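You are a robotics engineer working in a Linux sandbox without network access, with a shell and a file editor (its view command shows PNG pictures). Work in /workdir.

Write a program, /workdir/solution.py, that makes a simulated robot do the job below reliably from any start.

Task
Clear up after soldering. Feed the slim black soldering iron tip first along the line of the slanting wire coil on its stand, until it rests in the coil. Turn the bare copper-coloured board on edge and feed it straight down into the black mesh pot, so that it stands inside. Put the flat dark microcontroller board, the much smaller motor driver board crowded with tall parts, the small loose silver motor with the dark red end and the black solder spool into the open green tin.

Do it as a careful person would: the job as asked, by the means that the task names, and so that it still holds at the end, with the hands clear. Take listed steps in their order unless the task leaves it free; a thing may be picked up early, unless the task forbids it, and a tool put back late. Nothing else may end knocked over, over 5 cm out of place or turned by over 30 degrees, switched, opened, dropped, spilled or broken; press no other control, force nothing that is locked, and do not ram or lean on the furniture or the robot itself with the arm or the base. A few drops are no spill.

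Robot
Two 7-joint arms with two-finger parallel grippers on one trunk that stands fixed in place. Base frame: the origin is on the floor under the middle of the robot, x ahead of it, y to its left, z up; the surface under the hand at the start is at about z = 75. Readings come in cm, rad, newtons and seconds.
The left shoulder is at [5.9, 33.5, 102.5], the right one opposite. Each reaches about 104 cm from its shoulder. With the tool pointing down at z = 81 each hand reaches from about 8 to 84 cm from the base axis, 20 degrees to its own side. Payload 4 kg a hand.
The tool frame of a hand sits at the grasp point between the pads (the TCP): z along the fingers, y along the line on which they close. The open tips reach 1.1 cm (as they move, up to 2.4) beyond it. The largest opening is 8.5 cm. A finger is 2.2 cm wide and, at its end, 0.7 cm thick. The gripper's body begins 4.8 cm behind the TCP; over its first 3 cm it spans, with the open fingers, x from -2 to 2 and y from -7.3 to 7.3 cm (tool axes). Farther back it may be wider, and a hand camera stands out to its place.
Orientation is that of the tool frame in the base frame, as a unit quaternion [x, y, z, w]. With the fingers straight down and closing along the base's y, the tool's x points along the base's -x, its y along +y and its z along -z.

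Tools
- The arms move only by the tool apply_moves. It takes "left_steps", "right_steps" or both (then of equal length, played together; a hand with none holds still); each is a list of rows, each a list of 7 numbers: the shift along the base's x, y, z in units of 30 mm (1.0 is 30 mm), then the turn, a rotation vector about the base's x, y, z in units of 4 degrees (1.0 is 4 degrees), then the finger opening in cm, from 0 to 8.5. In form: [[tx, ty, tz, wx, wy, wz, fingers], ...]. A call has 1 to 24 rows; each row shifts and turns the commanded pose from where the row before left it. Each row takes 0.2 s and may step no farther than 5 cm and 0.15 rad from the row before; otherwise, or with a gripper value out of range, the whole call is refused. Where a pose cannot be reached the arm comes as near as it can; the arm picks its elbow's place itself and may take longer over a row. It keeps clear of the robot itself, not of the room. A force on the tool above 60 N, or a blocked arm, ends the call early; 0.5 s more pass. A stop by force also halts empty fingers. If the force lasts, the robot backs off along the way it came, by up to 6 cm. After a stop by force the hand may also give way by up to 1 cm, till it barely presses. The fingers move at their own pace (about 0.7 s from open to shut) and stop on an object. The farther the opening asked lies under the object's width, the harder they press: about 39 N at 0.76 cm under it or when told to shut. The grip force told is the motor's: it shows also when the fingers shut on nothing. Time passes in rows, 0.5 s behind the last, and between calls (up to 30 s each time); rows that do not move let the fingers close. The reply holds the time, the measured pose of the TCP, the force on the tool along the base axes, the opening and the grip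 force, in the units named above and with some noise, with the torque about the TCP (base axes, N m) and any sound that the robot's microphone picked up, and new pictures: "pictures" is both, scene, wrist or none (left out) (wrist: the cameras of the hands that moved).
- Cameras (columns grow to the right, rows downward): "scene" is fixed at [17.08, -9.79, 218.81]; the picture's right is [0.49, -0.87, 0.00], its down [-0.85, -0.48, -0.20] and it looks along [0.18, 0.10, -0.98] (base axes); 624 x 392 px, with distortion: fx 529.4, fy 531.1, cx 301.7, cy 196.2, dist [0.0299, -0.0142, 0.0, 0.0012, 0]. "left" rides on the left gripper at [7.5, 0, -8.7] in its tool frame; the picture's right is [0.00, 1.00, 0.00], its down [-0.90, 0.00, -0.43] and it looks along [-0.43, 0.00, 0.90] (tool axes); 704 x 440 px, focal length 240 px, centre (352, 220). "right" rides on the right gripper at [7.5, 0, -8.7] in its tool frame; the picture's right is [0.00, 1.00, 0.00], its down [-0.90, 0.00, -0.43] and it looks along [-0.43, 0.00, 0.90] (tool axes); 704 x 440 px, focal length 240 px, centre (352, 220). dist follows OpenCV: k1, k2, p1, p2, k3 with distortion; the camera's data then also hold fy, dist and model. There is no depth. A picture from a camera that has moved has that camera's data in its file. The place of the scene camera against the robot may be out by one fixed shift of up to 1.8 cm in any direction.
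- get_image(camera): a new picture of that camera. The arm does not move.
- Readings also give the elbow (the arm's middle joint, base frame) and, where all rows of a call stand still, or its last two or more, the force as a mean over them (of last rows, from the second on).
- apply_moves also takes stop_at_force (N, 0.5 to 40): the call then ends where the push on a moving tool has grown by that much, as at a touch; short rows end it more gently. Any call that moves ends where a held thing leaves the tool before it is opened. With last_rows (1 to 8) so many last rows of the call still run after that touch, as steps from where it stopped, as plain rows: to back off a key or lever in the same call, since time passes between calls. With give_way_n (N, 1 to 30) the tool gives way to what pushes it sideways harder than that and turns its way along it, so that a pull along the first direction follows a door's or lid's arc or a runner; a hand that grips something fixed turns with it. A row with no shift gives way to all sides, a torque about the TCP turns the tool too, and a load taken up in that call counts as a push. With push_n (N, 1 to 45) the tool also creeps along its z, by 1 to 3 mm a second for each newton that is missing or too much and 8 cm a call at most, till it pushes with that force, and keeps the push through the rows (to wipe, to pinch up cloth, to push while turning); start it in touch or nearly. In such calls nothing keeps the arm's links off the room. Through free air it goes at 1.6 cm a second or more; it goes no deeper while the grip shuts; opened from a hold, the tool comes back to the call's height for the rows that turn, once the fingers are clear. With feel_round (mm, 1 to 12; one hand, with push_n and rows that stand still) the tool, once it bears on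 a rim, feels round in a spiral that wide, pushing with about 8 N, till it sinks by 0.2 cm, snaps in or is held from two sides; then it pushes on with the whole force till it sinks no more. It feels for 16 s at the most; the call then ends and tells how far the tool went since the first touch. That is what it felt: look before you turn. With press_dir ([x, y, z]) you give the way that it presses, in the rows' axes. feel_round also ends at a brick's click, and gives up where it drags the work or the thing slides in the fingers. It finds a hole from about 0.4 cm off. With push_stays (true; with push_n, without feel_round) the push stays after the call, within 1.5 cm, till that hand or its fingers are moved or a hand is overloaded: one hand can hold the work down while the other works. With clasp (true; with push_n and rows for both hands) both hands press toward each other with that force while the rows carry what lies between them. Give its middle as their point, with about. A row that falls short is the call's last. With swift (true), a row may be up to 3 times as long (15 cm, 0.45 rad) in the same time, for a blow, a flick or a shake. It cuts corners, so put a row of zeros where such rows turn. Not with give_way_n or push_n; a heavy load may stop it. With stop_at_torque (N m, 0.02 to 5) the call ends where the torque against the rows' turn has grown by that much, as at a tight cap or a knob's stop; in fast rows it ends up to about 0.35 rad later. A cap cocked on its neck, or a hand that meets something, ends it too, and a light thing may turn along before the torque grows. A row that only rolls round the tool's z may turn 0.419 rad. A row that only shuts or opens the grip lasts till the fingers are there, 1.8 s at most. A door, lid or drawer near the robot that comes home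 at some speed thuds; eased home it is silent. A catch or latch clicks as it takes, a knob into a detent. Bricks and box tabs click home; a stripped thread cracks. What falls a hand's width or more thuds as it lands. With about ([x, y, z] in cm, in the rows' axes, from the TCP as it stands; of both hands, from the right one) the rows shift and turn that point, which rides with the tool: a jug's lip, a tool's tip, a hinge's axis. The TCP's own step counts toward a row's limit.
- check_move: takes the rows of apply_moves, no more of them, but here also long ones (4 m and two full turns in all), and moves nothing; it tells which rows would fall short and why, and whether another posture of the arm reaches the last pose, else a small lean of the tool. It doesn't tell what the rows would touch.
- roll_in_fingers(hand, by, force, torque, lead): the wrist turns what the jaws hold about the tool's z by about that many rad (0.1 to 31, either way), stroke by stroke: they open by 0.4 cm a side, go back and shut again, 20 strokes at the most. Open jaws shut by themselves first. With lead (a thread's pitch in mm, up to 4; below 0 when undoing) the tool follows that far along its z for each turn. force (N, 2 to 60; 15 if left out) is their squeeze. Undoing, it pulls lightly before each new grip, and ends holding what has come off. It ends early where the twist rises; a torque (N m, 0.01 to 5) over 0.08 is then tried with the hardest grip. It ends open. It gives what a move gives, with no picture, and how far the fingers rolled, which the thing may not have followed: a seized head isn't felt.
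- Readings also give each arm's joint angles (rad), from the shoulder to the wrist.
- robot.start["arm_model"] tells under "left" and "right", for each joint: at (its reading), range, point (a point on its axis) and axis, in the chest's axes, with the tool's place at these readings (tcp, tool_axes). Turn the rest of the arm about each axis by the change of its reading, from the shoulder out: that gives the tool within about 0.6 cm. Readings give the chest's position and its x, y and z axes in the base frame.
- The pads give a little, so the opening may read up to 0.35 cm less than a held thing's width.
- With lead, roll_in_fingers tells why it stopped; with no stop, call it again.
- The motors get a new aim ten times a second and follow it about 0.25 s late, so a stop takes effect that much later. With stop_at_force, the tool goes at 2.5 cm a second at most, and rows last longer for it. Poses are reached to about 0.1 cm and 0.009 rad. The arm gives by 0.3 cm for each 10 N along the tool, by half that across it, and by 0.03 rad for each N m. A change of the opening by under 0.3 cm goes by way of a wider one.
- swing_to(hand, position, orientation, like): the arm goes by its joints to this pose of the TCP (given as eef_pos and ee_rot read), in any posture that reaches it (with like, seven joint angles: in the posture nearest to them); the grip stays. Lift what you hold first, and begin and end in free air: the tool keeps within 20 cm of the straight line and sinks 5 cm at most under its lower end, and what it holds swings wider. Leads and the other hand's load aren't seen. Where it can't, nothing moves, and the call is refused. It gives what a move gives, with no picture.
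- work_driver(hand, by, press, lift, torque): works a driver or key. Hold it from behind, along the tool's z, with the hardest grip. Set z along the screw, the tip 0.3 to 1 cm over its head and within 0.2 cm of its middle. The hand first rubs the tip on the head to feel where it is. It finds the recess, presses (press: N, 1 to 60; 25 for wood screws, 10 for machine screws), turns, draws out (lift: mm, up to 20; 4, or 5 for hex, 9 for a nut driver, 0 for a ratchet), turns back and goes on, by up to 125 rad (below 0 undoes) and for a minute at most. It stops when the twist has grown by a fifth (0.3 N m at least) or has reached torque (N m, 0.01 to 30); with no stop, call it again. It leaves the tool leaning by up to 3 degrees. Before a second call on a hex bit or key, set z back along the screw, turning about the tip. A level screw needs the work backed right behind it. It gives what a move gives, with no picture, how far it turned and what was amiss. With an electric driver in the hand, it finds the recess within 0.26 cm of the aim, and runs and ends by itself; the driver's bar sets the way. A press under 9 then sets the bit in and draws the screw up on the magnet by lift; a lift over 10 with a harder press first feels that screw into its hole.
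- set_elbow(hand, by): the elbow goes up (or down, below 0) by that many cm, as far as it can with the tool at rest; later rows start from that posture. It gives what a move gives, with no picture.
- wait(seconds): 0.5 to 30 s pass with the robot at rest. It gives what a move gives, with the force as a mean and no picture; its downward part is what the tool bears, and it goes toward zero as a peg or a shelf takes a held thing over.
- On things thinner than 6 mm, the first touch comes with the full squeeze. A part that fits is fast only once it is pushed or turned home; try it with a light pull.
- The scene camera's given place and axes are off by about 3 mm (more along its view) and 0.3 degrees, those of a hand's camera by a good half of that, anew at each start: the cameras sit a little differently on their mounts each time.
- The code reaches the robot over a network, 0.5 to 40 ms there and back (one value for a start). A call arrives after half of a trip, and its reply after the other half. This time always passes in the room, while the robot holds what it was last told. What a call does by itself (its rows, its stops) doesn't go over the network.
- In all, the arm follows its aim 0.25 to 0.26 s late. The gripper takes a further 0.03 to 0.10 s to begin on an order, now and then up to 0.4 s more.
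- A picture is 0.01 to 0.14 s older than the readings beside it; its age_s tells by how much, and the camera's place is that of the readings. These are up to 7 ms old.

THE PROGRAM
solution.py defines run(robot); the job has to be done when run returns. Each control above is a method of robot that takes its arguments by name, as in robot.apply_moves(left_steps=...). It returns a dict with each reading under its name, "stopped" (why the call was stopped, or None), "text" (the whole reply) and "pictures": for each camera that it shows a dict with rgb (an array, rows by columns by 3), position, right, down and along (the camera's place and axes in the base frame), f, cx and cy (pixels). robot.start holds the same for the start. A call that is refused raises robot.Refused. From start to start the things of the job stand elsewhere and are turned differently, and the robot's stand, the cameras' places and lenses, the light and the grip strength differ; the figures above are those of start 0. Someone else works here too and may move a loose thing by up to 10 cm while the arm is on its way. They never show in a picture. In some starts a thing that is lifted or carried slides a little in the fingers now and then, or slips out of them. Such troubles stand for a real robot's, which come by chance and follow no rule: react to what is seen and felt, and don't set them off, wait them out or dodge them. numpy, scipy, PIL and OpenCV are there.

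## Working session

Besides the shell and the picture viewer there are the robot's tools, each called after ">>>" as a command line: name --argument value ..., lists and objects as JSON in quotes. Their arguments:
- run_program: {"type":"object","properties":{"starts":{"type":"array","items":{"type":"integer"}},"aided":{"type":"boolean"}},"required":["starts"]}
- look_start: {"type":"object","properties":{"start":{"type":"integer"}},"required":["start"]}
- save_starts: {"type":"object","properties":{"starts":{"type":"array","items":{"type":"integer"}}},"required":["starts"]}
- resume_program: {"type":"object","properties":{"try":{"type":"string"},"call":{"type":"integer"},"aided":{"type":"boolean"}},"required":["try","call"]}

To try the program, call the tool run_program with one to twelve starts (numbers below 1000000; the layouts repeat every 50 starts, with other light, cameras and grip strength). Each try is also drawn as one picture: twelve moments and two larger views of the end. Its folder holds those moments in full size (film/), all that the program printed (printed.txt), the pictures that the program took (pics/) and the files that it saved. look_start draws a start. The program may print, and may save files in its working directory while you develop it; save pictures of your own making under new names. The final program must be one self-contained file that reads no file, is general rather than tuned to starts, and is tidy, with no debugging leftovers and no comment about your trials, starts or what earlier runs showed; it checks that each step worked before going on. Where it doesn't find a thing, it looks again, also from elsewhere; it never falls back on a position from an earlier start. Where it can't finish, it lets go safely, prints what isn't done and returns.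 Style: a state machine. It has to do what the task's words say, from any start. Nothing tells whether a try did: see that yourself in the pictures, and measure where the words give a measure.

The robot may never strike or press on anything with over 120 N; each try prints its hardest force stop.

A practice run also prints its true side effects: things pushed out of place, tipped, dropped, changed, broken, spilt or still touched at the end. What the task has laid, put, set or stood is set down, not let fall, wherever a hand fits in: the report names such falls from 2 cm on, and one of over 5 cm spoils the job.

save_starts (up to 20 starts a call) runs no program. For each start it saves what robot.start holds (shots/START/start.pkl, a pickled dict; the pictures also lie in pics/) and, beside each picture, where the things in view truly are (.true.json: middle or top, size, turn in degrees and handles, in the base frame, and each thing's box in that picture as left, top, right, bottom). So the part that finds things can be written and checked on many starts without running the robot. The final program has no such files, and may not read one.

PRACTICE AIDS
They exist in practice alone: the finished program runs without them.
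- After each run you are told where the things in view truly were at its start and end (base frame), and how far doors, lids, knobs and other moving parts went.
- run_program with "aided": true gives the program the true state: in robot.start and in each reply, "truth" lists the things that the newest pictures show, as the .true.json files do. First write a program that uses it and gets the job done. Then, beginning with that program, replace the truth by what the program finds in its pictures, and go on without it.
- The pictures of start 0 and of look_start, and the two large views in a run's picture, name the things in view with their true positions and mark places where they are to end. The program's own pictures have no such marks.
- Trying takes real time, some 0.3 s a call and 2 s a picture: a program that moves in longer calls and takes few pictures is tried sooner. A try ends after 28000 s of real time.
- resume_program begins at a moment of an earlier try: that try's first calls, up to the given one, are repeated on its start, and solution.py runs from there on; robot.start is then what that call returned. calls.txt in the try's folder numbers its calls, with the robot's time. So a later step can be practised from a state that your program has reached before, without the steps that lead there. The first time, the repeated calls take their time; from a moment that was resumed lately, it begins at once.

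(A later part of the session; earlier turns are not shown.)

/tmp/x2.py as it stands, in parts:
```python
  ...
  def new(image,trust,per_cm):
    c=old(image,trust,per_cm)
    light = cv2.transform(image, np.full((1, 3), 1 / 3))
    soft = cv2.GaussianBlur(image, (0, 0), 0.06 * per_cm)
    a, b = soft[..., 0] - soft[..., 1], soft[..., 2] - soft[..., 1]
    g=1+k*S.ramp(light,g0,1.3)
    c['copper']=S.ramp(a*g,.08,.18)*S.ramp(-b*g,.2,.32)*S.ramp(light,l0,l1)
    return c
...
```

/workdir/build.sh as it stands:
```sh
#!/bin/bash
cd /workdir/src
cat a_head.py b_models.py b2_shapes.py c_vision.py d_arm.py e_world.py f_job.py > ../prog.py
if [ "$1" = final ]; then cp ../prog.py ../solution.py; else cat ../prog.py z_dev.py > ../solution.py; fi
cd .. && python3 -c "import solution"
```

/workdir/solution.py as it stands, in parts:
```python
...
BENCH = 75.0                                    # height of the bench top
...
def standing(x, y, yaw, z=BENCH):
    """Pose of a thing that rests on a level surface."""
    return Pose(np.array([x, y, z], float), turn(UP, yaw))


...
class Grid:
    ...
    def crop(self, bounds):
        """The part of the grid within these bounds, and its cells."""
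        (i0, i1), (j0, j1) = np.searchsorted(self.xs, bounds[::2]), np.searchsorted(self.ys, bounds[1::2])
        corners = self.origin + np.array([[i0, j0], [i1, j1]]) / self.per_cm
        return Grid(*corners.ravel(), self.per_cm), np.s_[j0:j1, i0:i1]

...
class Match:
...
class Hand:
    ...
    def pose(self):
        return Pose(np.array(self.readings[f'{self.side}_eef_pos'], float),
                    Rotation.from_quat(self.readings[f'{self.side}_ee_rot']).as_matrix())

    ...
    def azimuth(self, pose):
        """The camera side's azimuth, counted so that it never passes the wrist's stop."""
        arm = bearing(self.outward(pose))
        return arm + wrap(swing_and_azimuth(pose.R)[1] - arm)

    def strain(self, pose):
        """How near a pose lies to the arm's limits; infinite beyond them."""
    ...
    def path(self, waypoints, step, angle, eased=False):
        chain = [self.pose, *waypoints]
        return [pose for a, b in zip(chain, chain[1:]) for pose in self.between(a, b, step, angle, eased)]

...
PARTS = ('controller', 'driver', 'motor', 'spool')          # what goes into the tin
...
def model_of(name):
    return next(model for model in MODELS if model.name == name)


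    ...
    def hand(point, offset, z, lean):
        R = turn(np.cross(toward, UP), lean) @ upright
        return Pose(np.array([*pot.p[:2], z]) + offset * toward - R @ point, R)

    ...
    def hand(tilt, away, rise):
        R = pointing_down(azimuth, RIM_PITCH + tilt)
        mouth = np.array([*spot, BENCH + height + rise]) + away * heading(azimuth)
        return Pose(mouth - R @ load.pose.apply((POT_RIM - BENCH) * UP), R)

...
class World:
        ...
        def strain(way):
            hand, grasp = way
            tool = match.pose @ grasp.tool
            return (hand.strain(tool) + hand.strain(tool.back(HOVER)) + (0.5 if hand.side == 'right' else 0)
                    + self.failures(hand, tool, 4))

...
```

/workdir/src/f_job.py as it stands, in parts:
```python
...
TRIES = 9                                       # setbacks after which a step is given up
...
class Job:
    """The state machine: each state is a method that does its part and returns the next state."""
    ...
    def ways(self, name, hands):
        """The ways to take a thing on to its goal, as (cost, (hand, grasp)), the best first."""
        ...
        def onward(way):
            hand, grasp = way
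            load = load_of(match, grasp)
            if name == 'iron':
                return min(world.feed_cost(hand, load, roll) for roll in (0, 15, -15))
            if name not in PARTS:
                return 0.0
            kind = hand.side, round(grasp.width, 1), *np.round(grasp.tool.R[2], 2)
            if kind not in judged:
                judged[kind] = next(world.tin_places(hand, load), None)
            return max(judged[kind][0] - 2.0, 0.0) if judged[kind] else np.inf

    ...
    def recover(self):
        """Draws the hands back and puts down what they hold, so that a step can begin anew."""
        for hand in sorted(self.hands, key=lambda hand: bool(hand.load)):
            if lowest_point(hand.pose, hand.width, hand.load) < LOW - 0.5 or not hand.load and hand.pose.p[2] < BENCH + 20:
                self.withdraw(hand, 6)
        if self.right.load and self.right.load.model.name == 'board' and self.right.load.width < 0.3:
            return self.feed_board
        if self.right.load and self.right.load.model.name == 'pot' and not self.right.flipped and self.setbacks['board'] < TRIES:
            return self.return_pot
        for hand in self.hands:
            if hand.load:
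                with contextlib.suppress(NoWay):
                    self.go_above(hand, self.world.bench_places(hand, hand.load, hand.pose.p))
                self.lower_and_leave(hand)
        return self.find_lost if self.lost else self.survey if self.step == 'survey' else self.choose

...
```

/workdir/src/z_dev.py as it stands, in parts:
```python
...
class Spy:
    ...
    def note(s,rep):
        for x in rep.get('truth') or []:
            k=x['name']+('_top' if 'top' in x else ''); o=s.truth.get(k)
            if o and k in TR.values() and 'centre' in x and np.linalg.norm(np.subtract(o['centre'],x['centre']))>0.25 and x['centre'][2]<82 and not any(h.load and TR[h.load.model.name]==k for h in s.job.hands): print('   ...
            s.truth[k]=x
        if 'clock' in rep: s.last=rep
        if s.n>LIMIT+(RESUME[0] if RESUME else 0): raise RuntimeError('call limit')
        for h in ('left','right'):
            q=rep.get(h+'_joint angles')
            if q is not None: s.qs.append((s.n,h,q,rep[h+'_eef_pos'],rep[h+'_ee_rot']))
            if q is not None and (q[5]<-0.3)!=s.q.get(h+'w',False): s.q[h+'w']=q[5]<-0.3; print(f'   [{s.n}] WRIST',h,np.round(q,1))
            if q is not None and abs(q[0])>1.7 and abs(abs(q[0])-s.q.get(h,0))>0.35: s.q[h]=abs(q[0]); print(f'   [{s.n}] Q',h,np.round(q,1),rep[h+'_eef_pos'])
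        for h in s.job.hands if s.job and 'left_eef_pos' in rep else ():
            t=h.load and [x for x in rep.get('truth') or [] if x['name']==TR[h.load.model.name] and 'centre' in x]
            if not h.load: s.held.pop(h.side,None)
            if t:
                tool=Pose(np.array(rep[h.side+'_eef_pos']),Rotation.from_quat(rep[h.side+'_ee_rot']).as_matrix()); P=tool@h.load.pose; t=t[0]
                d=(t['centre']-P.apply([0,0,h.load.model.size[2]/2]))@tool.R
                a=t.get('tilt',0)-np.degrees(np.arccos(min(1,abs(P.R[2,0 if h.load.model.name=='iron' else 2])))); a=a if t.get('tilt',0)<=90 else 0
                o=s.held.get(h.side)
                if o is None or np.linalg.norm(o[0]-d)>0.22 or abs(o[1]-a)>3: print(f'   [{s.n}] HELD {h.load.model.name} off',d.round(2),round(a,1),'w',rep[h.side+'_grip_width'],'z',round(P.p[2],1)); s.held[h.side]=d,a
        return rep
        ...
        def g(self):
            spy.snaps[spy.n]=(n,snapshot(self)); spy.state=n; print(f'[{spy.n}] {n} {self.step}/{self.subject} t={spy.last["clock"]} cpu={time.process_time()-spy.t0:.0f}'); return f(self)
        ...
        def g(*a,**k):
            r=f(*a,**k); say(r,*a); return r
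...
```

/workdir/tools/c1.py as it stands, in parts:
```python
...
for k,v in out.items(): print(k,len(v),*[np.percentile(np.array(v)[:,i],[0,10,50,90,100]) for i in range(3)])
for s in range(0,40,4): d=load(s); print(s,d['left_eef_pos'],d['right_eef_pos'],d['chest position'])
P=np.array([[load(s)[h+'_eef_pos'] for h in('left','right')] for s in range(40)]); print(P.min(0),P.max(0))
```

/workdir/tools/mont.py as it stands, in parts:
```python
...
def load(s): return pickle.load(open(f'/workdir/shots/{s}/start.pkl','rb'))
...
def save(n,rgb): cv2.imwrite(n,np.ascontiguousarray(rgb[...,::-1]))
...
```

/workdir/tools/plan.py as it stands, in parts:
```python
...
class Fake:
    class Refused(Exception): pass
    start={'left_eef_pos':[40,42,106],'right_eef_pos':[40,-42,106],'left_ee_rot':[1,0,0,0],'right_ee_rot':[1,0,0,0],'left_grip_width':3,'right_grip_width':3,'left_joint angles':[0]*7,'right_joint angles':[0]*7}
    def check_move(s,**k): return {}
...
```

```bash
cd /workdir; cat > /tmp/e95.py <<'EOF'
from tools.ed import *
sub('f_job.py', '''            if name not in PARTS:
                return 0.0
''', '''            if name == 'pot' and self.pot_place:
                tool = self.pot_place @ grasp.tool
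                return hand.strain(tool) + abs(hand.azimuth(tool) - hand.azimuth(match.pose @ grasp.tool)) / 90
            if name not in PARTS:
                return 0.0
''')
EOF
python3 -c "exec(open('/tmp/e95.py').read())"; ./build.sh final; cat > /tmp/d2.py <<'EOF'
import sys; sys.path.insert(0,'/workdir')
from solution import *
class R:
    class Refused(Exception): pass
    start={'left_eef_pos':[40,42,106],'left_ee_rot':[0,1,0,0],'right_eef_pos':[50,-22,96],'right_ee_rot':[0,1,0,0],'left_grip_width':8,'right_grip_width':1}
j=Job(R()); w=j.world
def put(n,x,y,a,z=BENCH): w.things[n]=Match(model_of(n),standing(x,y,a,z),1.0)
put('tin',51.1,17,175); put('stand',56.9,-7.1,-90); put('pot',55.8,-23.3,0)
for yaw in (None,0,120,-120,180):
    j.pot_place=None if yaw is None else standing(41.7,-50.6,yaw)
    c,(h,g)=next(j.ways('pot',[j.right])); print(yaw,round(c,2),round(h.azimuth(w.things['pot'].pose@g.tool)),j.pot_place and round(h.azimuth(j.pot_place@g.tool)))
EOF
python3 /tmp/d2.py; diff dev/prog_058.py solution.py; cp solution.py dev/prog_069.py; grep -n -i -E "truth|open\(|pickle|aided" solution.py
```

```text
None 0.5 105 None
0 0.5 -105 -105
120 1.83 -90 30
-120 1.96 135 15
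180 2.5 105 -75
1030a1031,1035
>     @property
>     def flipped(self):
>         """Whether the wrist is bent the other way than usual."""
>         return self.readings[f'{self.side}_joint angles'][5] < 0
> 
1154a1160,1164
>     def rock(self):
>         """Shakes the load a little from side to side."""
>         here = self.pose
>         self.play(self.rows([here.shifted(side * here.R[:, 1]) for side in (*(1.5, -1.5) * 6, 0)]))
> 
1579c1589
<         """The ways to tip the board out of the held pot, low over the bench and away from the pot's place; the best first."""
---
>         """The ways to tip the board out of the held pot, away from the pot's place, as (spot, poses), the best first."""
1585,1586c1595,1596
<             options.append((rank / 20 + height / 2 + swing / 30 + sum(map(hand.strain, poses)) / 2, poses))
<         return (poses for _, poses in by_cost(options) if min(obstacles.room(pose, 1.0, hand.load) for pose in poses) > 2.0)
---
>             options.append((rank / 20 + height / 2 + swing / 30 + sum(map(hand.strain, poses)) / 2, (spot, poses)))
>         return (way for _, way in by_cost(options) if min(obstacles.room(pose, 1.0, hand.load) for pose in way[1]) > 2.0)
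1635c1645
<         self.pot_place = None                   # where the pot belongs while it is carried
---
>         self.pot_place = None                   # where the pot belongs while it is away
1681c1691
<         if hand.winding > 1:
---
>         if hand.winding > 1 or hand.flipped and not hand.load:
1992a2003,2005
>             if name == 'pot' and self.pot_place:
>                 tool = self.pot_place @ grasp.tool
>                 return hand.strain(tool) + abs(hand.azimuth(tool) - hand.azimuth(match.pose @ grasp.tool)) / 90
2274c2287,2290
<         self.pot_place = self.take(self.right, 'pot')
---
>         place = self.take(self.right, 'pot')
>         if self.pot_place:                      # it had to be put down on its way back
>             return self.return_pot
>         self.pot_place = place
2278,2279c2294,2296
<         _, tipped, *away = self.first_reached(self.right, self.world.pourings(self.right, self.pot_place), lambda poses: poses[0])
<         self.lost = Match(model_of('board'), tipped, 0.0)
---
>         ways = self.world.pourings(self.right, self.pot_place)
>         spot, (_, tipped, *away) = self.first_reached(self.right, ways, lambda way: way[1][0])
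>         self.world.things['board'] = Match(model_of('board'), standing(*spot, 0), 0.0)
2280a2298
>         self.right.rock()
2287a2306
>         self.pot_place, self.lost = None, self.world.things.pop('board', None)
2319c2338
<         if self.right.load and self.right.load.model.name == 'pot' and self.setbacks['board'] < TRIES:
---
>         if self.right.load and self.right.load.model.name == 'pot' and not self.right.flipped and self.setbacks['board'] < TRIES:
2332a2352,2353
>         if name == 'pot':                       # no picture tells how it is turned
>             self.pot_place = standing(*self.pot_place.p[:2], self.pot_place.yaw - self.lost.pose.yaw)
```

```bash
cd /workdir; cat > /tmp/e96.py <<'EOF'
from tools.ed import *
sub('f_job.py', '''        if self.right.load and self.right.load.model.name == 'board' and self.right.load.width < 0.3:
            return self.feed_board
        if self.right.load and self.right.load.model.name == 'pot' and not self.right.flipped and self.setbacks['board'] < TRIES:
''', '''        held = self.right.load and self.right.load.model.name
        if held == 'board' and self.right.load.width < 0.3:
            return self.feed_board
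        if held == 'pot' and self.pot_place and not self.right.flipped and self.setbacks['board'] < TRIES:
''')
sub('f_job.py', "        if name == 'pot':                       # no picture", "        if name == 'pot' and self.pot_place:    # no picture")
EOF
python3 -c "exec(open('/tmp/e96.py').read())"; ./build.sh final; cp solution.py dev/prog_069.py; sed -n '/def take_pot/,/def take_part/p;/def recover/,/def review/p' solution.py; python3 -m pyflakes solution.py 2>&1 | head -3; wc -l solution.py
```

```text
    def take_pot(self):
        """The fingers can't reach a board that has slid down, so it is tipped out and fed in anew."""
        place = self.take(self.right, 'pot')
        if self.pot_place:                      # it had to be put down on its way back
            return self.return_pot
        self.pot_place = place
        return self.tip_pot

    def tip_pot(self):
        ways = self.world.pourings(self.right, self.pot_place)
        spot, (_, tipped, *away) = self.first_reached(self.right, ways, lambda way: way[1][0])
        self.world.things['board'] = Match(model_of('board'), standing(*spot, 0), 0.0)
        self.right.glide(tipped)
        self.right.rock()
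        self.right.glide(*away)
        return self.return_pot

    def return_pot(self):
        self.go_above(self.right, [self.pot_place])
        if not self.set_down(self.right, self.pot_place):
            raise Trouble('the pot met something on its way down')
        self.pot_place, self.lost = None, self.world.things.pop('board', None)
        return self.find_lost if self.lost else self.choose

    def take_part(self):
    def recover(self):
        """Draws the hands back and puts down what they hold, so that a step can begin anew."""
        for hand in sorted(self.hands, key=lambda hand: bool(hand.load)):
            if lowest_point(hand.pose, hand.width, hand.load) < LOW - 0.5 or not hand.load and hand.pose.p[2] < BENCH + 20:
                self.withdraw(hand, 6)
        held = self.right.load and self.right.load.model.name
        if held == 'board' and self.right.load.width < 0.3:
            return self.feed_board
        if held == 'pot' and self.pot_place and not self.right.flipped and self.setbacks['board'] < TRIES:
            return self.return_pot
        for hand in self.hands:
            if hand.load:
                with contextlib.suppress(NoWay):
                    self.go_above(hand, self.world.bench_places(hand, hand.load, hand.pose.p))
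                self.lower_and_leave(hand)
        return self.find_lost if self.lost else self.survey if self.step == 'survey' else self.choose

    def find_lost(self):
        """Looks for what has left the fingers, first in its goal if it may have fallen into that."""
        name, place = self.lost.model.name, self.lost.pose.p
        goal = self.world.things.get(GOALS.get(name))
        near = goal and np.linalg.norm((goal.pose.p - place)[:2]) < (20 if name in PARTS else 8)
        if name == 'pot' and self.pot_place:    # no picture tells how it is turned
            self.pot_place = standing(*self.pot_place.p[:2], self.pot_place.yaw - self.lost.pose.yaw)
        self.lost = None
        self.set_aside.discard(name)
        self.world.fallen.add(name)
        if near and name == 'iron' and self.iron_rests():
            self.done.add(name)
        elif name == 'board' and (near or self.board_slid) and self.board_in_pot():
            return self.check_board
        elif not (near and name in PARTS and self.fell_into_tin(name)):
            self.seek(name, place, self.hand)
        return self.choose

    def review(self):
python3.13: No module named pyflakes
2394 solution.py
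```

>>> run_program --starts '[640,641,642,643,644,645,646,647,648,649]'

```text
start 640: the program ran to its end; ended at 526 s after 362 calls; force stops 0; side effects: none; picture: runs/069_start640/film.png
truly, at the start (base frame, cm): cordless soldering iron middle [38.8, -13.8, 75.6], turned -90.0 degrees; iron stand coil top [57.0, -11.0, 76.2], turned -90.0 degrees; copper perfboard middle [42.0, -42.0, 75.1], turned -29.0 degrees; pen pot top [42.2, -22.2, 75.4], turned 62.0 degrees; microcontroller board middle [47.8, -5.5, 75.7], turned -37.0 degrees; battery tin top [49.5, 15.0, 75.4], turned -103.0 degrees; motor driver board middle [37.1, -4.2, 76.4], turned -115.0 degrees; small brushed motor middle [40.1, 35.0, 76.2], turned -86.0 degrees; solder spool middle [43.7, 47.1, 76.7], turned 118.0 degrees; battery tin middle [49.5, 15.0, 77.5], turned -103.0 degrees; pen pot middle [42.2, -22.2, 79.9], turned 62.0 degrees; earphone splitter middle [66.6, 27.4, 75.3], turned 165.0 degrees; iron stand middle [57.0, -13.0, 78.2], turned -90.0 degrees; transmitter power switch middle [74.6, 8.9, 81.0], slid to 0.0 (shut 0.0, open 0.8); clockwise propeller middle [84.1, 28.4, 98.0], turned -90.0 degrees; anticlockwise propeller middle [63.9, 53.5, 98.0], turned -90.0 degrees
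truly, at the end (base frame, cm): cordless soldering iron middle [56.8, -13.8, 81.1], turned 17.0 degrees; iron stand coil top [56.8, -10.1, 76.2], turned -90.0 degrees; copper perfboard middle [42.1, -23.9, 78.6], turned 180.0 degrees; pen pot top [42.2, -22.2, 75.4], turned 62.0 degrees; microcontroller board middle [48.8, 11.1, 76.1], turned -14.0 degrees; battery tin top [49.5, 15.0, 75.4], turned -103.0 degrees; motor driver board middle [45.7, 16.8, 76.8], turned -102.0 degrees; small brushed motor middle [53.4, 17.0, 76.5], turned -103.0 degrees; solder spool middle [50.4, 20.7, 77.1], turned 129.0 degrees; anticlockwise propeller middle [63.9, 53.5, 98.0], turned -90.0 degrees; front left motor middle [63.9, 53.5, 94.8], turned to 0.0 degrees (shut 0.0, open 360.0); pen pot middle [42.2, -22.2, 79.9], turned 62.0 degrees; iron power switch middle [56.1, -15.8, 83.3], slid to 0.0 (shut 0.0, open 0.6); battery tin middle [49.5, 15.0, 77.5], turned -103.0 degrees; bench brush middle [70.0, -51.0, 76.4], turned -80.0 degrees
truly, parts that move: transmitter power switch slides from 0 (shut) to 8 (open) mm: 0 at the start, 0 to 0 on the way, 0 at the end; iron power switch slides from 0 (shut) to 6 (open) mm: 0 at the start, 0 to 0 on the way, 0 at the end; front left motor turns from 0 (shut) to 360 (open) degrees: 0 at the start, 0 to 0 on the way, 0 at the end; front right motor turns from 0 (shut) to 360 (open) degrees: -0 at the start, -0 to -0 on the way, -0 at the end; pitch stick turns from 0 (shut) to 24 (open) degrees: 0 at the start, 0 to 0 on the way, 0 at the end; yaw trim slider slides from -8 (shut) to 8 (open) mm: -0 at the start, -0 to -0 on the way, -0 at the end; roll trim slider slides from -8 (shut) to 8 (open) mm: -0 at the start, -0 to -0 on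 the way, -0 at the end; kitchen scale tare button slides from 0 (shut) to 2 (open) mm: -0 at the start, -0 to -0 on the way, -0 at the end
All done.

start 641: the program ran to its end; ended at 514 s after 376 calls; force stops 0; side effects: none; picture: runs/069_start641/film.png
truly, at the start (base frame, cm): cordless soldering iron middle [43.8, -13.8, 75.6], turned -90.0 degrees; iron stand coil top [62.0, -11.0, 76.2], turned -90.0 degrees; copper perfboard middle [50.7, -36.7, 75.1], turned -171.0 degrees; pen pot top [64.4, -47.7, 75.4], turned 14.0 degrees; microcontroller board middle [47.6, 2.5, 75.7], turned -3.0 degrees; battery tin top [50.4, 18.2, 75.4], turned 149.0 degrees; motor driver board middle [57.3, 1.3, 76.4], turned -43.0 degrees; small brushed motor middle [48.2, 40.0, 76.2], turned -43.0 degrees; solder spool middle [56.3, 48.5, 76.7], turned -121.0 degrees; battery tin middle [50.4, 18.2, 77.5], turned 149.0 degrees; iron stand middle [62.0, -13.0, 78.2], turned -90.0 degrees; earphone splitter middle [71.6, 27.4, 75.3], turned 165.0 degrees; anticlockwise propeller middle [68.9, 53.5, 98.0], turned -90.0 degrees; data cable middle [72.6, -21.2, 75.3]; front left motor middle [68.9, 53.5, 94.8], turned to 0.0 degrees (shut 0.0, open 360.0); pen pot middle [64.4, -47.7, 79.9], turned 14.0 degrees
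truly, at the end (base frame, cm): cordless soldering iron middle [62.0, -13.9, 81.1], turned 17.0 degrees; iron stand coil top [61.8, -10.2, 76.2], turned -88.0 degrees; copper perfboard middle [64.3, -49.5, 78.6], turned 179.0 degrees; microcontroller board middle [53.5, 16.4, 76.1], turned 61.0 degrees; battery tin top [50.4, 18.2, 75.4], turned 149.0 degrees; motor driver board middle [52.1, 22.4, 76.8], turned -29.0 degrees; small brushed motor middle [46.3, 16.8, 76.5], turned -31.0 degrees; solder spool middle [46.0, 21.4, 77.1], turned 81.0 degrees; anticlockwise propeller middle [68.9, 53.5, 98.0], turned -90.0 degrees; front left motor middle [68.9, 53.5, 94.8], turned to 0.0 degrees (shut 0.0, open 360.0); pen pot middle [64.4, -47.7, 79.9], turned 14.0 degrees; battery tin middle [50.4, 18.2, 77.5], turned 149.0 degrees; iron power switch middle [61.2, -15.9, 83.3], slid to 0.0 (shut 0.0, open 0.6)
truly, parts that move: front left motor turns from 0 (shut) to 360 (open) degrees: 0 at the start, 0 to 0 on the way, 0 at the end; transmitter power switch slides from 0 (shut) to 8 (open) mm: 0 at the start, 0 to 0 on the way, 0 at the end; roll trim slider slides from -8 (shut) to 8 (open) mm: -0 at the start, -0 to -0 on the way, -0 at the end; yaw trim slider slides from -8 (shut) to 8 (open) mm: -0 at the start, -0 to -0 on the way, -0 at the end; pitch stick turns from 0 (shut) to 24 (open) degrees: 0 at the start, 0 to 0 on the way, 0 at the end; kitchen scale tare button slides from 0 (shut) to 2 (open) mm: -0 at the start, -0 to -0 on the way, -0 at the end; sprung minus contact slides from 0 (shut) to 5 (open) mm: -0 at the start, -0 to -0 on the way, -0 at the end; iron power switch slides from 0 (shut) to 6 (open) mm: 0 at the start, 0 to 0 on the way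, 0 at the end
board: the board left the fingers
All done.

start 642: the program ran to its end; ended at 503 s after 350 calls; force stops 0; side effects: none; picture: runs/069_start642/film.png
truly, at the start (base frame, cm): cordless soldering iron middle [43.8, -8.8, 75.6], turned -90.0 degrees; iron stand coil top [62.0, -6.0, 76.2], turned -90.0 degrees; copper perfboard middle [53.2, -42.8, 75.1], turned -112.0 degrees; pen pot top [56.6, -30.8, 75.4], turned -160.0 degrees; microcontroller board middle [55.7, 7.2, 75.7], turned -141.0 degrees; battery tin top [50.7, 23.7, 75.4], turned -59.0 degrees; motor driver board middle [68.1, 18.9, 76.4], turned 158.0 degrees; small brushed motor middle [53.7, 47.4, 76.2], turned 134.0 degrees; solder spool middle [45.0, 42.9, 76.7], turned 47.0 degrees; battery tin middle [50.7, 23.7, 77.5], turned -59.0 degrees; pen pot middle [56.6, -30.8, 79.9], turned -160.0 degrees; iron stand middle [62.0, -8.0, 78.2], turned -90.0 degrees; anticlockwise propeller middle [68.9, 58.5, 98.0], turned -90.0 degrees; front left motor middle [68.9, 58.5, 94.8], turned to 0.0 degrees (shut 0.0, open 360.0); clockwise propeller middle [89.1, 33.4, 98.0], turned -90.0 degrees; data cable middle [72.6, -16.2, 75.3]
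truly, at the end (base frame, cm): cordless soldering iron middle [62.0, -8.9, 81.1], turned 17.0 degrees; iron stand coil top [62.0, -5.2, 76.2], turned -91.0 degrees; copper perfboard middle [56.6, -32.7, 78.6], turned 1.0 degrees; pen pot top [56.6, -30.8, 75.4], turned -161.0 degrees; microcontroller board middle [52.7, 20.2, 76.1], turned -149.0 degrees; battery tin top [50.7, 23.7, 75.4], turned -59.0 degrees; motor driver board middle [53.8, 26.5, 76.8], turned 119.0 degrees; small brushed motor middle [46.7, 23.9, 76.5], turned -57.0 degrees; solder spool middle [47.9, 28.3, 77.1], turned -14.0 degrees; pen pot middle [56.6, -30.8, 79.9], turned -161.0 degrees; anticlockwise propeller middle [68.9, 58.5, 98.0], turned -90.0 degrees; front left motor middle [68.9, 58.5, 94.8], turned to 0.0 degrees (shut 0.0, open 360.0); battery tin middle [50.7, 23.7, 77.5], turned -59.0 degrees; iron power switch middle [61.2, -11.0, 83.2], slid to 0.0 (shut 0.0, open 0.6)
truly, parts that move: front left motor turns from 0 (shut) to 360 (open) degrees: 0 at the start, 0 to 0 on the way, 0 at the end; transmitter power switch slides from 0 (shut) to 8 (open) mm: 0 at the start, 0 to 0 on the way, 0 at the end; roll trim slider slides from -8 (shut) to 8 (open) mm: -0 at the start, -0 to -0 on the way, -0 at the end; pitch stick turns from 0 (shut) to 24 (open) degrees: 0 at the start, 0 to 0 on the way, 0 at the end; kitchen scale tare button slides from 0 (shut) to 2 (open) mm: -0 at the start, -0 to -0 on the way, -0 at the end; sprung minus contact slides from 0 (shut) to 5 (open) mm: -0 at the start, -0 to -0 on the way, -0 at the end; roll gimbal turns from 0 (shut) to 24 (open) degrees: -0 at the start, -0 to -0 on the way, -0 at the end; iron power switch slides from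 0 (shut) to 6 (open) mm: 0 at the start, 0 to 0 on the way, 0 at the end
All done.

start 643: the program ran to its end; ended at 458 s after 332 calls; force stops 0; side effects: none; picture: runs/069_start643/film.png
truly, at the start (base frame, cm): cordless soldering iron middle [43.8, -3.8, 75.6], turned -90.0 degrees; iron stand coil top [62.0, -1.0, 76.2], turned -90.0 degrees; copper perfboard middle [43.8, -19.5, 75.1], turned 151.0 degrees; pen pot top [50.8, -30.6, 75.4], turned 17.0 degrees; microcontroller board middle [48.1, 4.5, 75.7], turned -103.0 degrees; battery tin top [49.1, 30.0, 75.4], turned -136.0 degrees; motor driver board middle [56.6, 1.5, 76.4], turned 48.0 degrees; small brushed motor middle [54.8, 49.8, 76.2], turned 46.0 degrees; solder spool middle [68.3, 25.8, 76.7], turned -34.0 degrees; battery tin middle [49.1, 30.0, 77.5], turned -136.0 degrees; pen pot middle [50.8, -30.6, 79.9], turned 17.0 degrees; anticlockwise propeller middle [68.9, 63.5, 98.0], turned -90.0 degrees; front left motor middle [68.9, 63.5, 94.8], turned to 0.0 degrees (shut 0.0, open 360.0); earphone splitter middle [71.6, 37.4, 75.3], turned 165.0 degrees; iron stand middle [62.0, -3.0, 78.2], turned -90.0 degrees; broken propeller middle [81.3, 36.0, 75.3], turned 121.0 degrees
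truly, at the end (base frame, cm): cordless soldering iron middle [61.9, -4.0, 81.1], turned 17.0 degrees; iron stand coil top [61.9, -0.3, 76.2], turned -90.0 degrees; copper perfboard middle [51.0, -32.4, 78.6], turned -180.0 degrees; pen pot top [50.8, -30.6, 75.4], turned 17.0 degrees; microcontroller board middle [46.1, 27.5, 76.1], turned -45.0 degrees; battery tin top [49.1, 30.0, 75.4], turned -136.0 degrees; motor driver board middle [52.5, 27.5, 76.8], turned 48.0 degrees; small brushed motor middle [49.2, 33.5, 76.5], turned -1.0 degrees; solder spool middle [52.9, 33.7, 77.1], turned -11.0 degrees; pen pot middle [50.8, -30.6, 79.9], turned 17.0 degrees; battery tin middle [49.1, 30.0, 77.5], turned -136.0 degrees; anticlockwise propeller middle [68.9, 63.5, 98.0], turned -90.0 degrees; front left motor middle [68.9, 63.5, 94.8], turned to 0.0 degrees (shut 0.0, open 360.0); earphone splitter middle [71.6, 37.4, 75.3], turned 165.0 degrees
truly, parts that move: front left motor turns from 0 (shut) to 360 (open) degrees: 0 at the start, 0 to 0 on the way, 0 at the end; transmitter power switch slides from 0 (shut) to 8 (open) mm: 0 at the start, 0 to 0 on the way, 0 at the end; yaw trim slider slides from -8 (shut) to 8 (open) mm: -0 at the start, -0 to -0 on the way, -0 at the end; roll trim slider slides from -8 (shut) to 8 (open) mm: -0 at the start, -0 to -0 on the way, -0 at the end; pitch stick turns from 0 (shut) to 24 (open) degrees: 0 at the start, 0 to 0 on the way, 0 at the end; kitchen scale tare button slides from 0 (shut) to 2 (open) mm: -0 at the start, -0 to -0 on the way, -0 at the end; sprung minus contact slides from 0 (shut) to 5 (open) mm: -0 at the start, -0 to -0 on the way, -0 at the end; iron power switch slides from 0 (shut) to 6 (open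) mm: 0 at the start, 0 to 0 on the way, 0 at the end
controller: the controller left the fingers
All done.

start 644: the program ran to its end; ended at 496 s after 348 calls; force stops 0; side effects: none; picture: runs/069_start644/film.png
truly, at the start (base frame, cm): cordless soldering iron middle [38.8, -8.8, 75.6], turned -90.0 degrees; iron stand coil top [57.0, -6.0, 76.2], turned -90.0 degrees; copper perfboard middle [55.7, -28.1, 75.1], turned -143.0 degrees; pen pot top [42.9, -33.8, 75.4], turned -96.0 degrees; microcontroller board middle [49.7, -14.1, 75.7], turned -99.0 degrees; battery tin top [42.5, 22.8, 75.4], turned -95.0 degrees; motor driver board middle [57.0, 18.9, 76.4], turned -176.0 degrees; small brushed motor middle [52.4, 39.6, 76.2], turned -119.0 degrees; solder spool middle [46.5, 53.9, 76.7], turned -10.0 degrees; battery tin middle [42.5, 22.8, 77.5], turned -95.0 degrees; iron stand middle [57.0, -8.0, 78.2], turned -90.0 degrees; pen pot middle [42.9, -33.8, 79.9], turned -96.0 degrees; data cable middle [67.6, -16.2, 75.3]; usb plug middle [72.3, -11.2, 75.4], turned 17.0 degrees
truly, at the end (base frame, cm): cordless soldering iron middle [56.8, -8.9, 81.1], turned 17.0 degrees; iron stand coil top [56.9, -5.1, 76.2], turned -90.0 degrees; copper perfboard middle [43.0, -35.5, 78.6], turned -178.0 degrees; pen pot top [42.9, -33.8, 75.4], turned -96.0 degrees; microcontroller board middle [41.9, 19.1, 76.1], turned 175.0 degrees; battery tin top [42.5, 22.8, 75.4], turned -95.0 degrees; motor driver board middle [46.6, 23.3, 76.8], turned -94.0 degrees; small brushed motor middle [39.4, 25.6, 76.5], turned -96.0 degrees; solder spool middle [43.1, 28.2, 77.1], turned 138.0 degrees; pen pot middle [42.9, -33.8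, 79.9], turned -96.0 degrees; anticlockwise propeller middle [63.9, 58.5, 98.0], turned -90.0 degrees; front left motor middle [63.9, 58.5, 94.8], turned to 0.0 degrees (shut 0.0, open 360.0); battery tin middle [42.5, 22.8, 77.5], turned -95.0 degrees; iron power switch middle [56.0, -10.9, 83.3], slid to 0.0 (shut 0.0, open 0.6)
truly, parts that move: front left motor turns from 0 (shut) to 360 (open) degrees: 0 at the start, 0 to 0 on the way, 0 at the end; front right motor turns from 0 (shut) to 360 (open) degrees: -0 at the start, -0 to -0 on the way, -0 at the end; pitch stick turns from 0 (shut) to 24 (open) degrees: 0 at the start, 0 to 0 on the way, 0 at the end; transmitter power switch slides from 0 (shut) to 8 (open) mm: 0 at the start, 0 to 0 on the way, 0 at the end; yaw trim slider slides from -8 (shut) to 8 (open) mm: -0 at the start, -0 to -0 on the way, -0 at the end; throttle stick turns from -24 (shut) to 24 (open) degrees: -24 at the start, -24 to -24 on the way, -24 at the end; roll gimbal turns from 0 (shut) to 24 (open) degrees: -0 at the start, -0 to -0 on the way, -0 at the end; right channel knob turns from 0 (shut) to 270 (open) degrees: 0 at the start, 0 to 0 on the way, 0 at the end
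controller: the controller left the fingers
All done.

start 645: the program ran to its end; ended at 476 s after 351 calls; force stops 0; side effects: none; picture: runs/069_start645/film.png
truly, at the start (base frame, cm): cordless soldering iron middle [38.8, -8.8, 75.6], turned -90.0 degrees; iron stand coil top [57.0, -6.0, 76.2], turned -90.0 degrees; copper perfboard middle [46.1, -21.4, 75.1], turned 4.0 degrees; pen pot top [41.7, -50.6, 75.4], turned -126.0 degrees; microcontroller board middle [37.6, 3.5, 75.7], turned 6.0 degrees; battery tin top [51.1, 17.0, 75.4], turned 176.0 degrees; motor driver board middle [52.1, 4.3, 76.4], turned -34.0 degrees; small brushed motor middle [49.1, 41.2, 76.2], turned 155.0 degrees; solder spool middle [42.7, 45.5, 76.7], turned 164.0 degrees; battery tin middle [51.1, 17.0, 77.5], turned 176.0 degrees; earphone splitter middle [66.6, 32.4, 75.3], turned 165.0 degrees; anticlockwise propeller middle [63.9, 58.5, 98.0], turned -90.0 degrees; front left motor middle [63.9, 58.5, 94.8], turned to 0.0 degrees (shut 0.0, open 360.0); transmitter power switch middle [74.6, 13.9, 81.0], slid to 0.0 (shut 0.0, open 0.8); iron power switch middle [35.8, -8.0, 75.3], slid to 0.0 (shut 0.0, open 0.6); clockwise propeller middle [84.1, 33.4, 98.0], turned -90.0 degrees
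truly, at the end (base frame, cm): cordless soldering iron middle [56.8, -9.0, 81.1], turned 17.0 degrees; iron stand coil top [56.8, -5.2, 76.2], turned -90.0 degrees; copper perfboard middle [41.9, -52.1, 78.5], turned 8.0 degrees; pen pot top [41.7, -50.6, 75.4], turned -126.0 degrees; microcontroller board middle [54.8, 17.3, 76.1], turned 86.0 degrees; battery tin top [51.1, 17.0, 75.4], turned 175.0 degrees; motor driver board middle [49.9, 13.3, 76.8], turned 174.0 degrees; small brushed motor middle [48.3, 21.1, 76.5], turned 176.0 degrees; solder spool middle [45.5, 17.6, 77.1], turned 153.0 degrees; pen pot middle [41.7, -50.6, 79.9], turned -126.0 degrees; battery tin middle [51.1, 17.0, 77.5], turned 175.0 degrees; iron power switch middle [56.0, -11.0, 83.2], slid to 0.0 (shut 0.0, open 0.6); earphone splitter middle [66.6, 32.4, 75.3], turned 165.0 degrees; bench brush middle [70.0, -46.0, 76.4], turned -80.0 degrees
truly, parts that move: front left motor turns from 0 (shut) to 360 (open) degrees: 0 at the start, 0 to 0 on the way, 0 at the end; transmitter power switch slides from 0 (shut) to 8 (open) mm: 0 at the start, 0 to 0 on the way, 0 at the end; iron power switch slides from 0 (shut) to 6 (open) mm: 0 at the start, 0 to 0 on the way, 0 at the end; front right motor turns from 0 (shut) to 360 (open) degrees: -0 at the start, -0 to -0 on the way, -0 at the end; pitch stick turns from 0 (shut) to 24 (open) degrees: 0 at the start, 0 to 0 on the way, 0 at the end; roll gimbal turns from 0 (shut) to 24 (open) degrees: -0 at the start, -0 to -0 on the way, -0 at the end; sprung minus contact slides from 0 (shut) to 5 (open) mm: -0 at the start, -0 to -0 on the way, -0 at the end; kitchen scale tare button slides from 0 (shut) to 2 (open) mm: -0 at the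 start, -0 to -0 on the way, -0 at the end
iron: the fingers missed the iron
All done.

start 646: the program ran to its end; ended at 762 s after 564 calls; force stops 0; side effects: none; picture: runs/069_start646/film.png
truly, at the start (base frame, cm): cordless soldering iron middle [38.8, -8.8, 75.6], turned -90.0 degrees; iron stand coil top [57.0, -6.0, 76.2], turned -90.0 degrees; copper perfboard middle [57.7, -30.5, 75.1], turned 78.0 degrees; microcontroller board middle [43.3, -1.9, 75.7], turned 69.0 degrees; battery tin top [46.5, 13.2, 75.4], turned -29.0 degrees; motor driver board middle [62.6, 22.6, 76.4], turned -14.0 degrees; small brushed motor middle [38.8, 32.1, 76.2], turned 123.0 degrees; solder spool middle [38.0, 50.0, 76.7], turned -129.0 degrees; battery tin middle [46.5, 13.2, 77.5], turned -29.0 degrees; iron stand middle [57.0, -8.0, 78.2], turned -90.0 degrees; anticlockwise propeller middle [63.9, 58.5, 98.0], turned -90.0 degrees; front left motor middle [63.9, 58.5, 94.8], turned to 0.0 degrees (shut 0.0, open 360.0); clockwise propeller middle [84.1, 33.4, 98.0], turned -90.0 degrees; data cable middle [67.6, -16.2, 75.3]; broken propeller middle [76.3, 31.0, 75.3], turned 121.0 degrees; round data plug middle [74.2, 8.2, 77.1], turned -14.0 degrees
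truly, at the end (base frame, cm): cordless soldering iron middle [57.0, -9.1, 81.1], turned 18.0 degrees; iron stand coil top [57.1, -5.4, 76.2], turned -90.0 degrees; copper perfboard middle [60.1, -45.9, 78.6], turned 180.0 degrees; pen pot top [60.1, -44.1, 75.4], turned 54.0 degrees; microcontroller board middle [50.2, 11.8, 76.1], turned 61.0 degrees; battery tin top [46.5, 13.2, 75.4], turned -29.0 degrees; motor driver board middle [43.8, 10.0, 76.8], turned -31.0 degrees; small brushed motor middle [46.1, 17.1, 76.5], turned 151.0 degrees; solder spool middle [41.7, 15.6, 77.1], turned -178.0 degrees; anticlockwise propeller middle [63.9, 58.5, 98.0], turned -90.0 degrees; pen pot middle [60.1, -44.1, 79.9], turned 54.0 degrees; iron power switch middle [56.2, -11.2, 83.3], slid to 0.0 (shut 0.0, open 0.6); battery tin middle [46.5, 13.2, 77.5], turned -29.0 degrees; bench brush middle [70.0, -46.0, 76.4], turned -80.0 degrees
truly, parts that move: front left motor turns from 0 (shut) to 360 (open) degrees: 0 at the start, 0 to 0 on the way, 0 at the end; transmitter power switch slides from 0 (shut) to 8 (open) mm: 0 at the start, 0 to 0 on the way, 0 at the end; front right motor turns from 0 (shut) to 360 (open) degrees: -0 at the start, -0 to -0 on the way, -0 at the end; yaw trim slider slides from -8 (shut) to 8 (open) mm: -0 at the start, -0 to -0 on the way, -0 at the end; throttle stick turns from -24 (shut) to 24 (open) degrees: -24 at the start, -24 to -24 on the way, -24 at the end; pitch stick turns from 0 (shut) to 24 (open) degrees: 0 at the start, 0 to 0 on the way, 0 at the end; pitch trim slider slides from -8 (shut) to 8 (open) mm: -0 at the start, -0 to -0 on the way, -0 at the end; roll gimbal turns from 0 (shut) to 24 (open) degrees: -0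 at the start, -0 to -0 on the way, -0 at the end
iron: the iron left the fingers
board: the board left the fingers
board: the board left the fingers
board: the board left the fingers
board: the board left the fingers
spool: the spool left the fingers
All done.

start 647: the program ran to its end; ended at 536 s after 399 calls; force stops 0; side effects: none; picture: runs/069_start647/film.png
truly, at the start (base frame, cm): cordless soldering iron middle [43.8, -8.8, 75.6], turned -90.0 degrees; iron stand coil top [62.0, -6.0, 76.2], turned -90.0 degrees; copper perfboard middle [62.5, -24.6, 75.1], turned -21.0 degrees; pen pot top [55.1, -45.8, 75.4], turned -131.0 degrees; microcontroller board middle [50.5, 1.3, 75.7], turned -110.0 degrees; battery tin top [49.4, 23.3, 75.4], turned -3.0 degrees; motor driver board middle [58.1, 8.9, 76.4], turned 152.0 degrees; small brushed motor middle [58.8, 38.4, 76.2], turned -92.0 degrees; solder spool middle [66.3, 22.0, 76.7], turned 129.0 degrees; battery tin middle [49.4, 23.3, 77.5], turned -3.0 degrees; iron stand middle [62.0, -8.0, 78.2], turned -90.0 degrees; pen pot middle [55.1, -45.8, 79.9], turned -131.0 degrees; data cable middle [72.6, -16.2, 75.3]; earphone splitter middle [71.6, 32.4, 75.3], turned 165.0 degrees; round data plug middle [79.2, 8.2, 77.1], turned -14.0 degrees; usb plug middle [77.3, -11.2, 75.4], turned 17.0 degrees
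truly, at the end (base frame, cm): cordless soldering iron middle [62.0, -8.8, 81.1], turned 16.0 degrees; iron stand coil top [62.0, -5.0, 76.2], turned -90.0 degrees; copper perfboard middle [55.0, -47.6, 78.6], turned -178.0 degrees; pen pot top [55.1, -45.8, 75.4], turned -131.0 degrees; microcontroller board middle [54.1, 23.0, 76.1], turned -93.0 degrees; battery tin top [49.4, 23.3, 75.4], turned -3.0 degrees; motor driver board middle [48.8, 27.2, 76.8], turned -14.0 degrees; small brushed motor middle [47.7, 20.2, 76.5], turned 177.0 degrees; solder spool middle [43.8, 23.4, 77.1], turned 121.0 degrees; pen pot middle [55.1, -45.8, 79.9], turned -131.0 degrees; battery tin middle [49.4, 23.3, 77.5], turned -3.0 degrees; iron power switch middle [61.2, -10.8, 83.3], slid to 0.0 (shut 0.0, open 0.6)
truly, parts that move: front left motor turns from 0 (shut) to 360 (open) degrees: 0 at the start, 0 to 0 on the way, 0 at the end; transmitter power switch slides from 0 (shut) to 8 (open) mm: 0 at the start, 0 to 0 on the way, 0 at the end; roll trim slider slides from -8 (shut) to 8 (open) mm: -0 at the start, -0 to -0 on the way, -0 at the end; pitch stick turns from 0 (shut) to 24 (open) degrees: 0 at the start, 0 to 0 on the way, 0 at the end; roll gimbal turns from 0 (shut) to 24 (open) degrees: -0 at the start, -0 to -0 on the way, -0 at the end; kitchen scale tare button slides from 0 (shut) to 2 (open) mm: -0 at the start, -0 to -0 on the way, -0 at the end; sprung minus contact slides from 0 (shut) to 5 (open) mm: -0 at the start, -0 to -0 on the way, -0 at the end; iron power switch slides from 0 (shut) to 6 (open) mm: 0 at the start, 0 to 0 on the way, 0 at the end
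iron: the iron left the fingers
All done.

start 648: the program ran to its end; ended at 490 s after 349 calls; force stops 0; side effects: none; picture: runs/069_start648/film.png
truly, at the start (base frame, cm): cordless soldering iron middle [48.8, -8.8, 75.6], turned -90.0 degrees; iron stand coil top [67.0, -6.0, 76.2], turned -90.0 degrees; copper perfboard middle [55.3, -18.1, 75.1], turned -160.0 degrees; pen pot top [50.8, -39.5, 75.4], turned -81.0 degrees; microcontroller board middle [53.9, 1.5, 75.7], turned -151.0 degrees; battery tin top [54.4, 25.9, 75.4], turned -99.0 degrees; motor driver board middle [66.0, -15.0, 76.4], turned -118.0 degrees; small brushed motor middle [66.2, 48.5, 76.2], turned -122.0 degrees; solder spool middle [47.1, 47.9, 76.7], turned -66.0 degrees; battery tin middle [54.4, 25.9, 77.5], turned -99.0 degrees; pen pot middle [50.8, -39.5, 79.9], turned -81.0 degrees; iron stand middle [67.0, -8.0, 78.2], turned -90.0 degrees; anticlockwise propeller middle [73.9, 58.5, 98.0], turned -90.0 degrees
truly, at the end (base frame, cm): cordless soldering iron middle [67.0, -9.0, 81.1], turned 17.0 degrees; iron stand coil top [67.0, -5.3, 76.2], turned -90.0 degrees; copper perfboard middle [50.9, -41.2, 78.6], turned -178.0 degrees; pen pot top [50.8, -39.5, 75.4], turned -81.0 degrees; microcontroller board middle [54.1, 21.6, 76.1], turned 171.0 degrees; battery tin top [54.4, 25.9, 75.4], turned -99.0 degrees; motor driver board middle [58.7, 27.7, 76.8], turned -112.0 degrees; small brushed motor middle [51.1, 28.0, 76.5], turned -101.0 degrees; solder spool middle [54.4, 31.1, 77.1], turned 8.0 degrees; pen pot middle [50.8, -39.5, 79.9], turned -81.0 degrees; battery tin middle [54.4, 25.9, 77.5], turned -99.0 degrees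; anticlockwise propeller middle [73.9, 58.5, 98.0], turned -90.0 degrees
truly, parts that move: front left motor turns from 0 (shut) to 360 (open) degrees: 0 at the start, 0 to 0 on the way, 0 at the end; transmitter power switch slides from 0 (shut) to 8 (open) mm: 0 at the start, 0 to 0 on the way, 0 at the end; roll trim slider slides from -8 (shut) to 8 (open) mm: -0 at the start, -0 to -0 on the way, -0 at the end; pitch stick turns from 0 (shut) to 24 (open) degrees: 0 at the start, 0 to 0 on the way, 0 at the end; sprung minus contact slides from 0 (shut) to 5 (open) mm: -0 at the start, -0 to -0 on the way, -0 at the end; kitchen scale tare button slides from 0 (shut) to 2 (open) mm: -0 at the start, -0 to -0 on the way, -0 at the end; iron power switch slides from 0 (shut) to 6 (open) mm: 0 at the start, 0 to 0 on the way, 0 at the end; roll gimbal turns from 0 (shut) to 24 (open) degrees: -0 at the start, -0 to -0 on the way, -0 at the end
All done.

start 649: the program ran to its end; ended at 481 s after 348 calls; force stops 0; side effects: none; picture: runs/069_start649/film.png
truly, at the start (base frame, cm): cordless soldering iron middle [38.8, -3.8, 75.6], turned -90.0 degrees; iron stand coil top [57.0, -1.0, 76.2], turned -90.0 degrees; copper perfboard middle [38.7, -33.9, 75.1], turned -86.0 degrees; microcontroller board middle [47.0, 7.2, 75.7], turned 142.0 degrees; battery tin top [47.6, 28.3, 75.4], turned -104.0 degrees; motor driver board middle [52.2, -10.0, 76.4], turned -39.0 degrees; small brushed motor middle [40.6, 51.3, 76.2], turned -93.0 degrees; solder spool middle [37.4, 44.2, 76.7], turned -127.0 degrees; battery tin middle [47.6, 28.3, 77.5], turned -104.0 degrees; anticlockwise propeller middle [63.9, 63.5, 98.0],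 turned -90.0 degrees; front left motor middle [63.9, 63.5, 94.8], turned to 0.0 degrees (shut 0.0, open 360.0); iron stand middle [57.0, -3.0, 78.2], turned -90.0 degrees; clockwise propeller middle [84.1, 38.4, 98.0], turned -90.0 degrees; pen pot middle [53.3, -42.1, 79.9], turned -42.0 degrees; round data plug middle [74.2, 13.2, 77.1], turned -14.0 degrees; broken propeller middle [76.3, 36.0, 75.3], turned 121.0 degrees
truly, at the end (base frame, cm): cordless soldering iron middle [56.9, -4.1, 81.1], turned 19.0 degrees; iron stand coil top [56.9, -0.4, 76.2], turned -91.0 degrees; copper perfboard middle [53.4, -43.9, 78.6], turned -180.0 degrees; pen pot top [53.3, -42.1, 75.4], turned -42.0 degrees; microcontroller board middle [46.9, 24.5, 76.1], turned 167.0 degrees; battery tin top [47.6, 28.3, 75.4], turned -104.0 degrees; motor driver board middle [51.6, 28.3, 76.9], turned -5.0 degrees; small brushed motor middle [44.2, 31.4, 76.5], turned -104.0 degrees; solder spool middle [48.9, 32.6, 77.1], turned -60.0 degrees; pen pot middle [53.3, -42.1, 79.9], turned -42.0 degrees; battery tin middle [47.6, 28.3, 77.5], turned -104.0 degrees; front left motor middle [63.9, 63.5, 94.8], turned to 0.0 degrees (shut 0.0, open 360.0); bench brush middle [70.0, -41.0, 76.4], turned -80.0 degrees
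truly, parts that move: front left motor turns from 0 (shut) to 360 (open) degrees: 0 at the start, 0 to 0 on the way, 0 at the end; transmitter power switch slides from 0 (shut) to 8 (open) mm: 0 at the start, 0 to 0 on the way, 0 at the end; pitch stick turns from 0 (shut) to 24 (open) degrees: 0 at the start, 0 to 0 on the way, 0 at the end; front right motor turns from 0 (shut) to 360 (open) degrees: -0 at the start, -0 to -0 on the way, -0 at the end; yaw trim slider slides from -8 (shut) to 8 (open) mm: -0 at the start, -0 to -0 on the way, -0 at the end; throttle stick turns from -24 (shut) to 24 (open) degrees: -24 at the start, -24 to -24 on the way, -24 at the end; roll gimbal turns from 0 (shut) to 24 (open) degrees: -0 at the start, -0 to -0 on the way, -0 at the end; kitchen scale tare button slides from 0 (shut) to 2 (open) mm: -0 at the start, -0 to -0 on the way, -0 at the end
All done.
```

View /workdir/runs/069_start646/film.png

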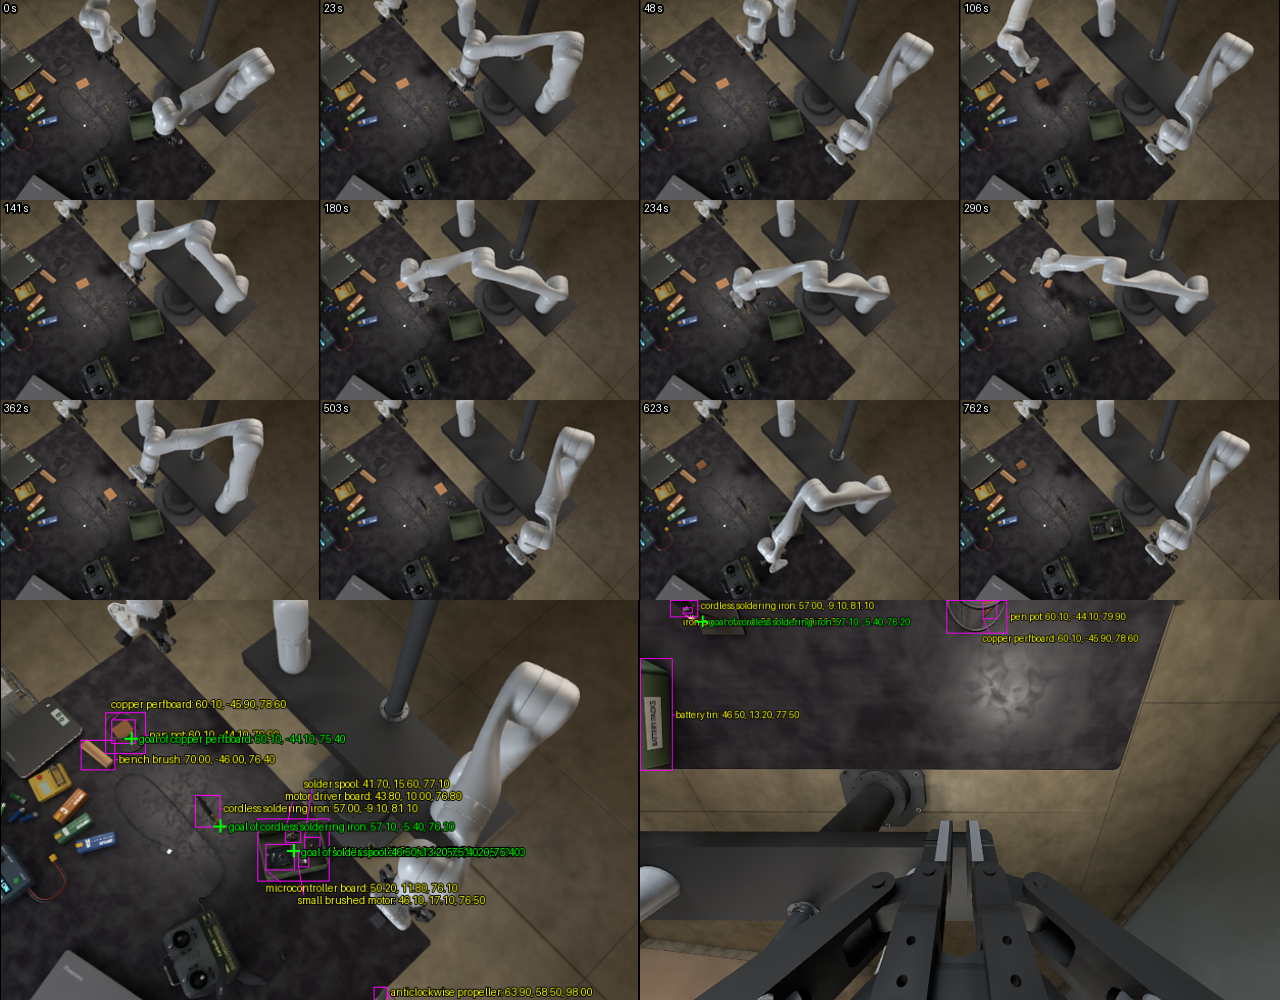

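```bash
cd /workdir; cmp solution.py runs/069_start646/solution.py && echo "solution.py is the tested file"; python3 - <<'EOF'
from PIL import Image, ImageDraw
import glob, numpy as np
W,H=352,220
im=Image.new('RGB',(W*4,H*5))
for i,s in enumerate(range(640,650)):
    f=Image.open(f'runs/069_start{s}/film.png').convert('RGB')
    for k in (0,1):
        p=f.crop((640*k,600,640*k+640,1000)).resize((W,H)); ImageDraw.Draw(p).text((4,4),str(s),fill='white')
        im.paste(p,(W*((2*i+k)%4),H*((2*i+k)//4)))
im.save('/tmp/ends.png')
EOF
```

```text
solution.py is the tested file
```

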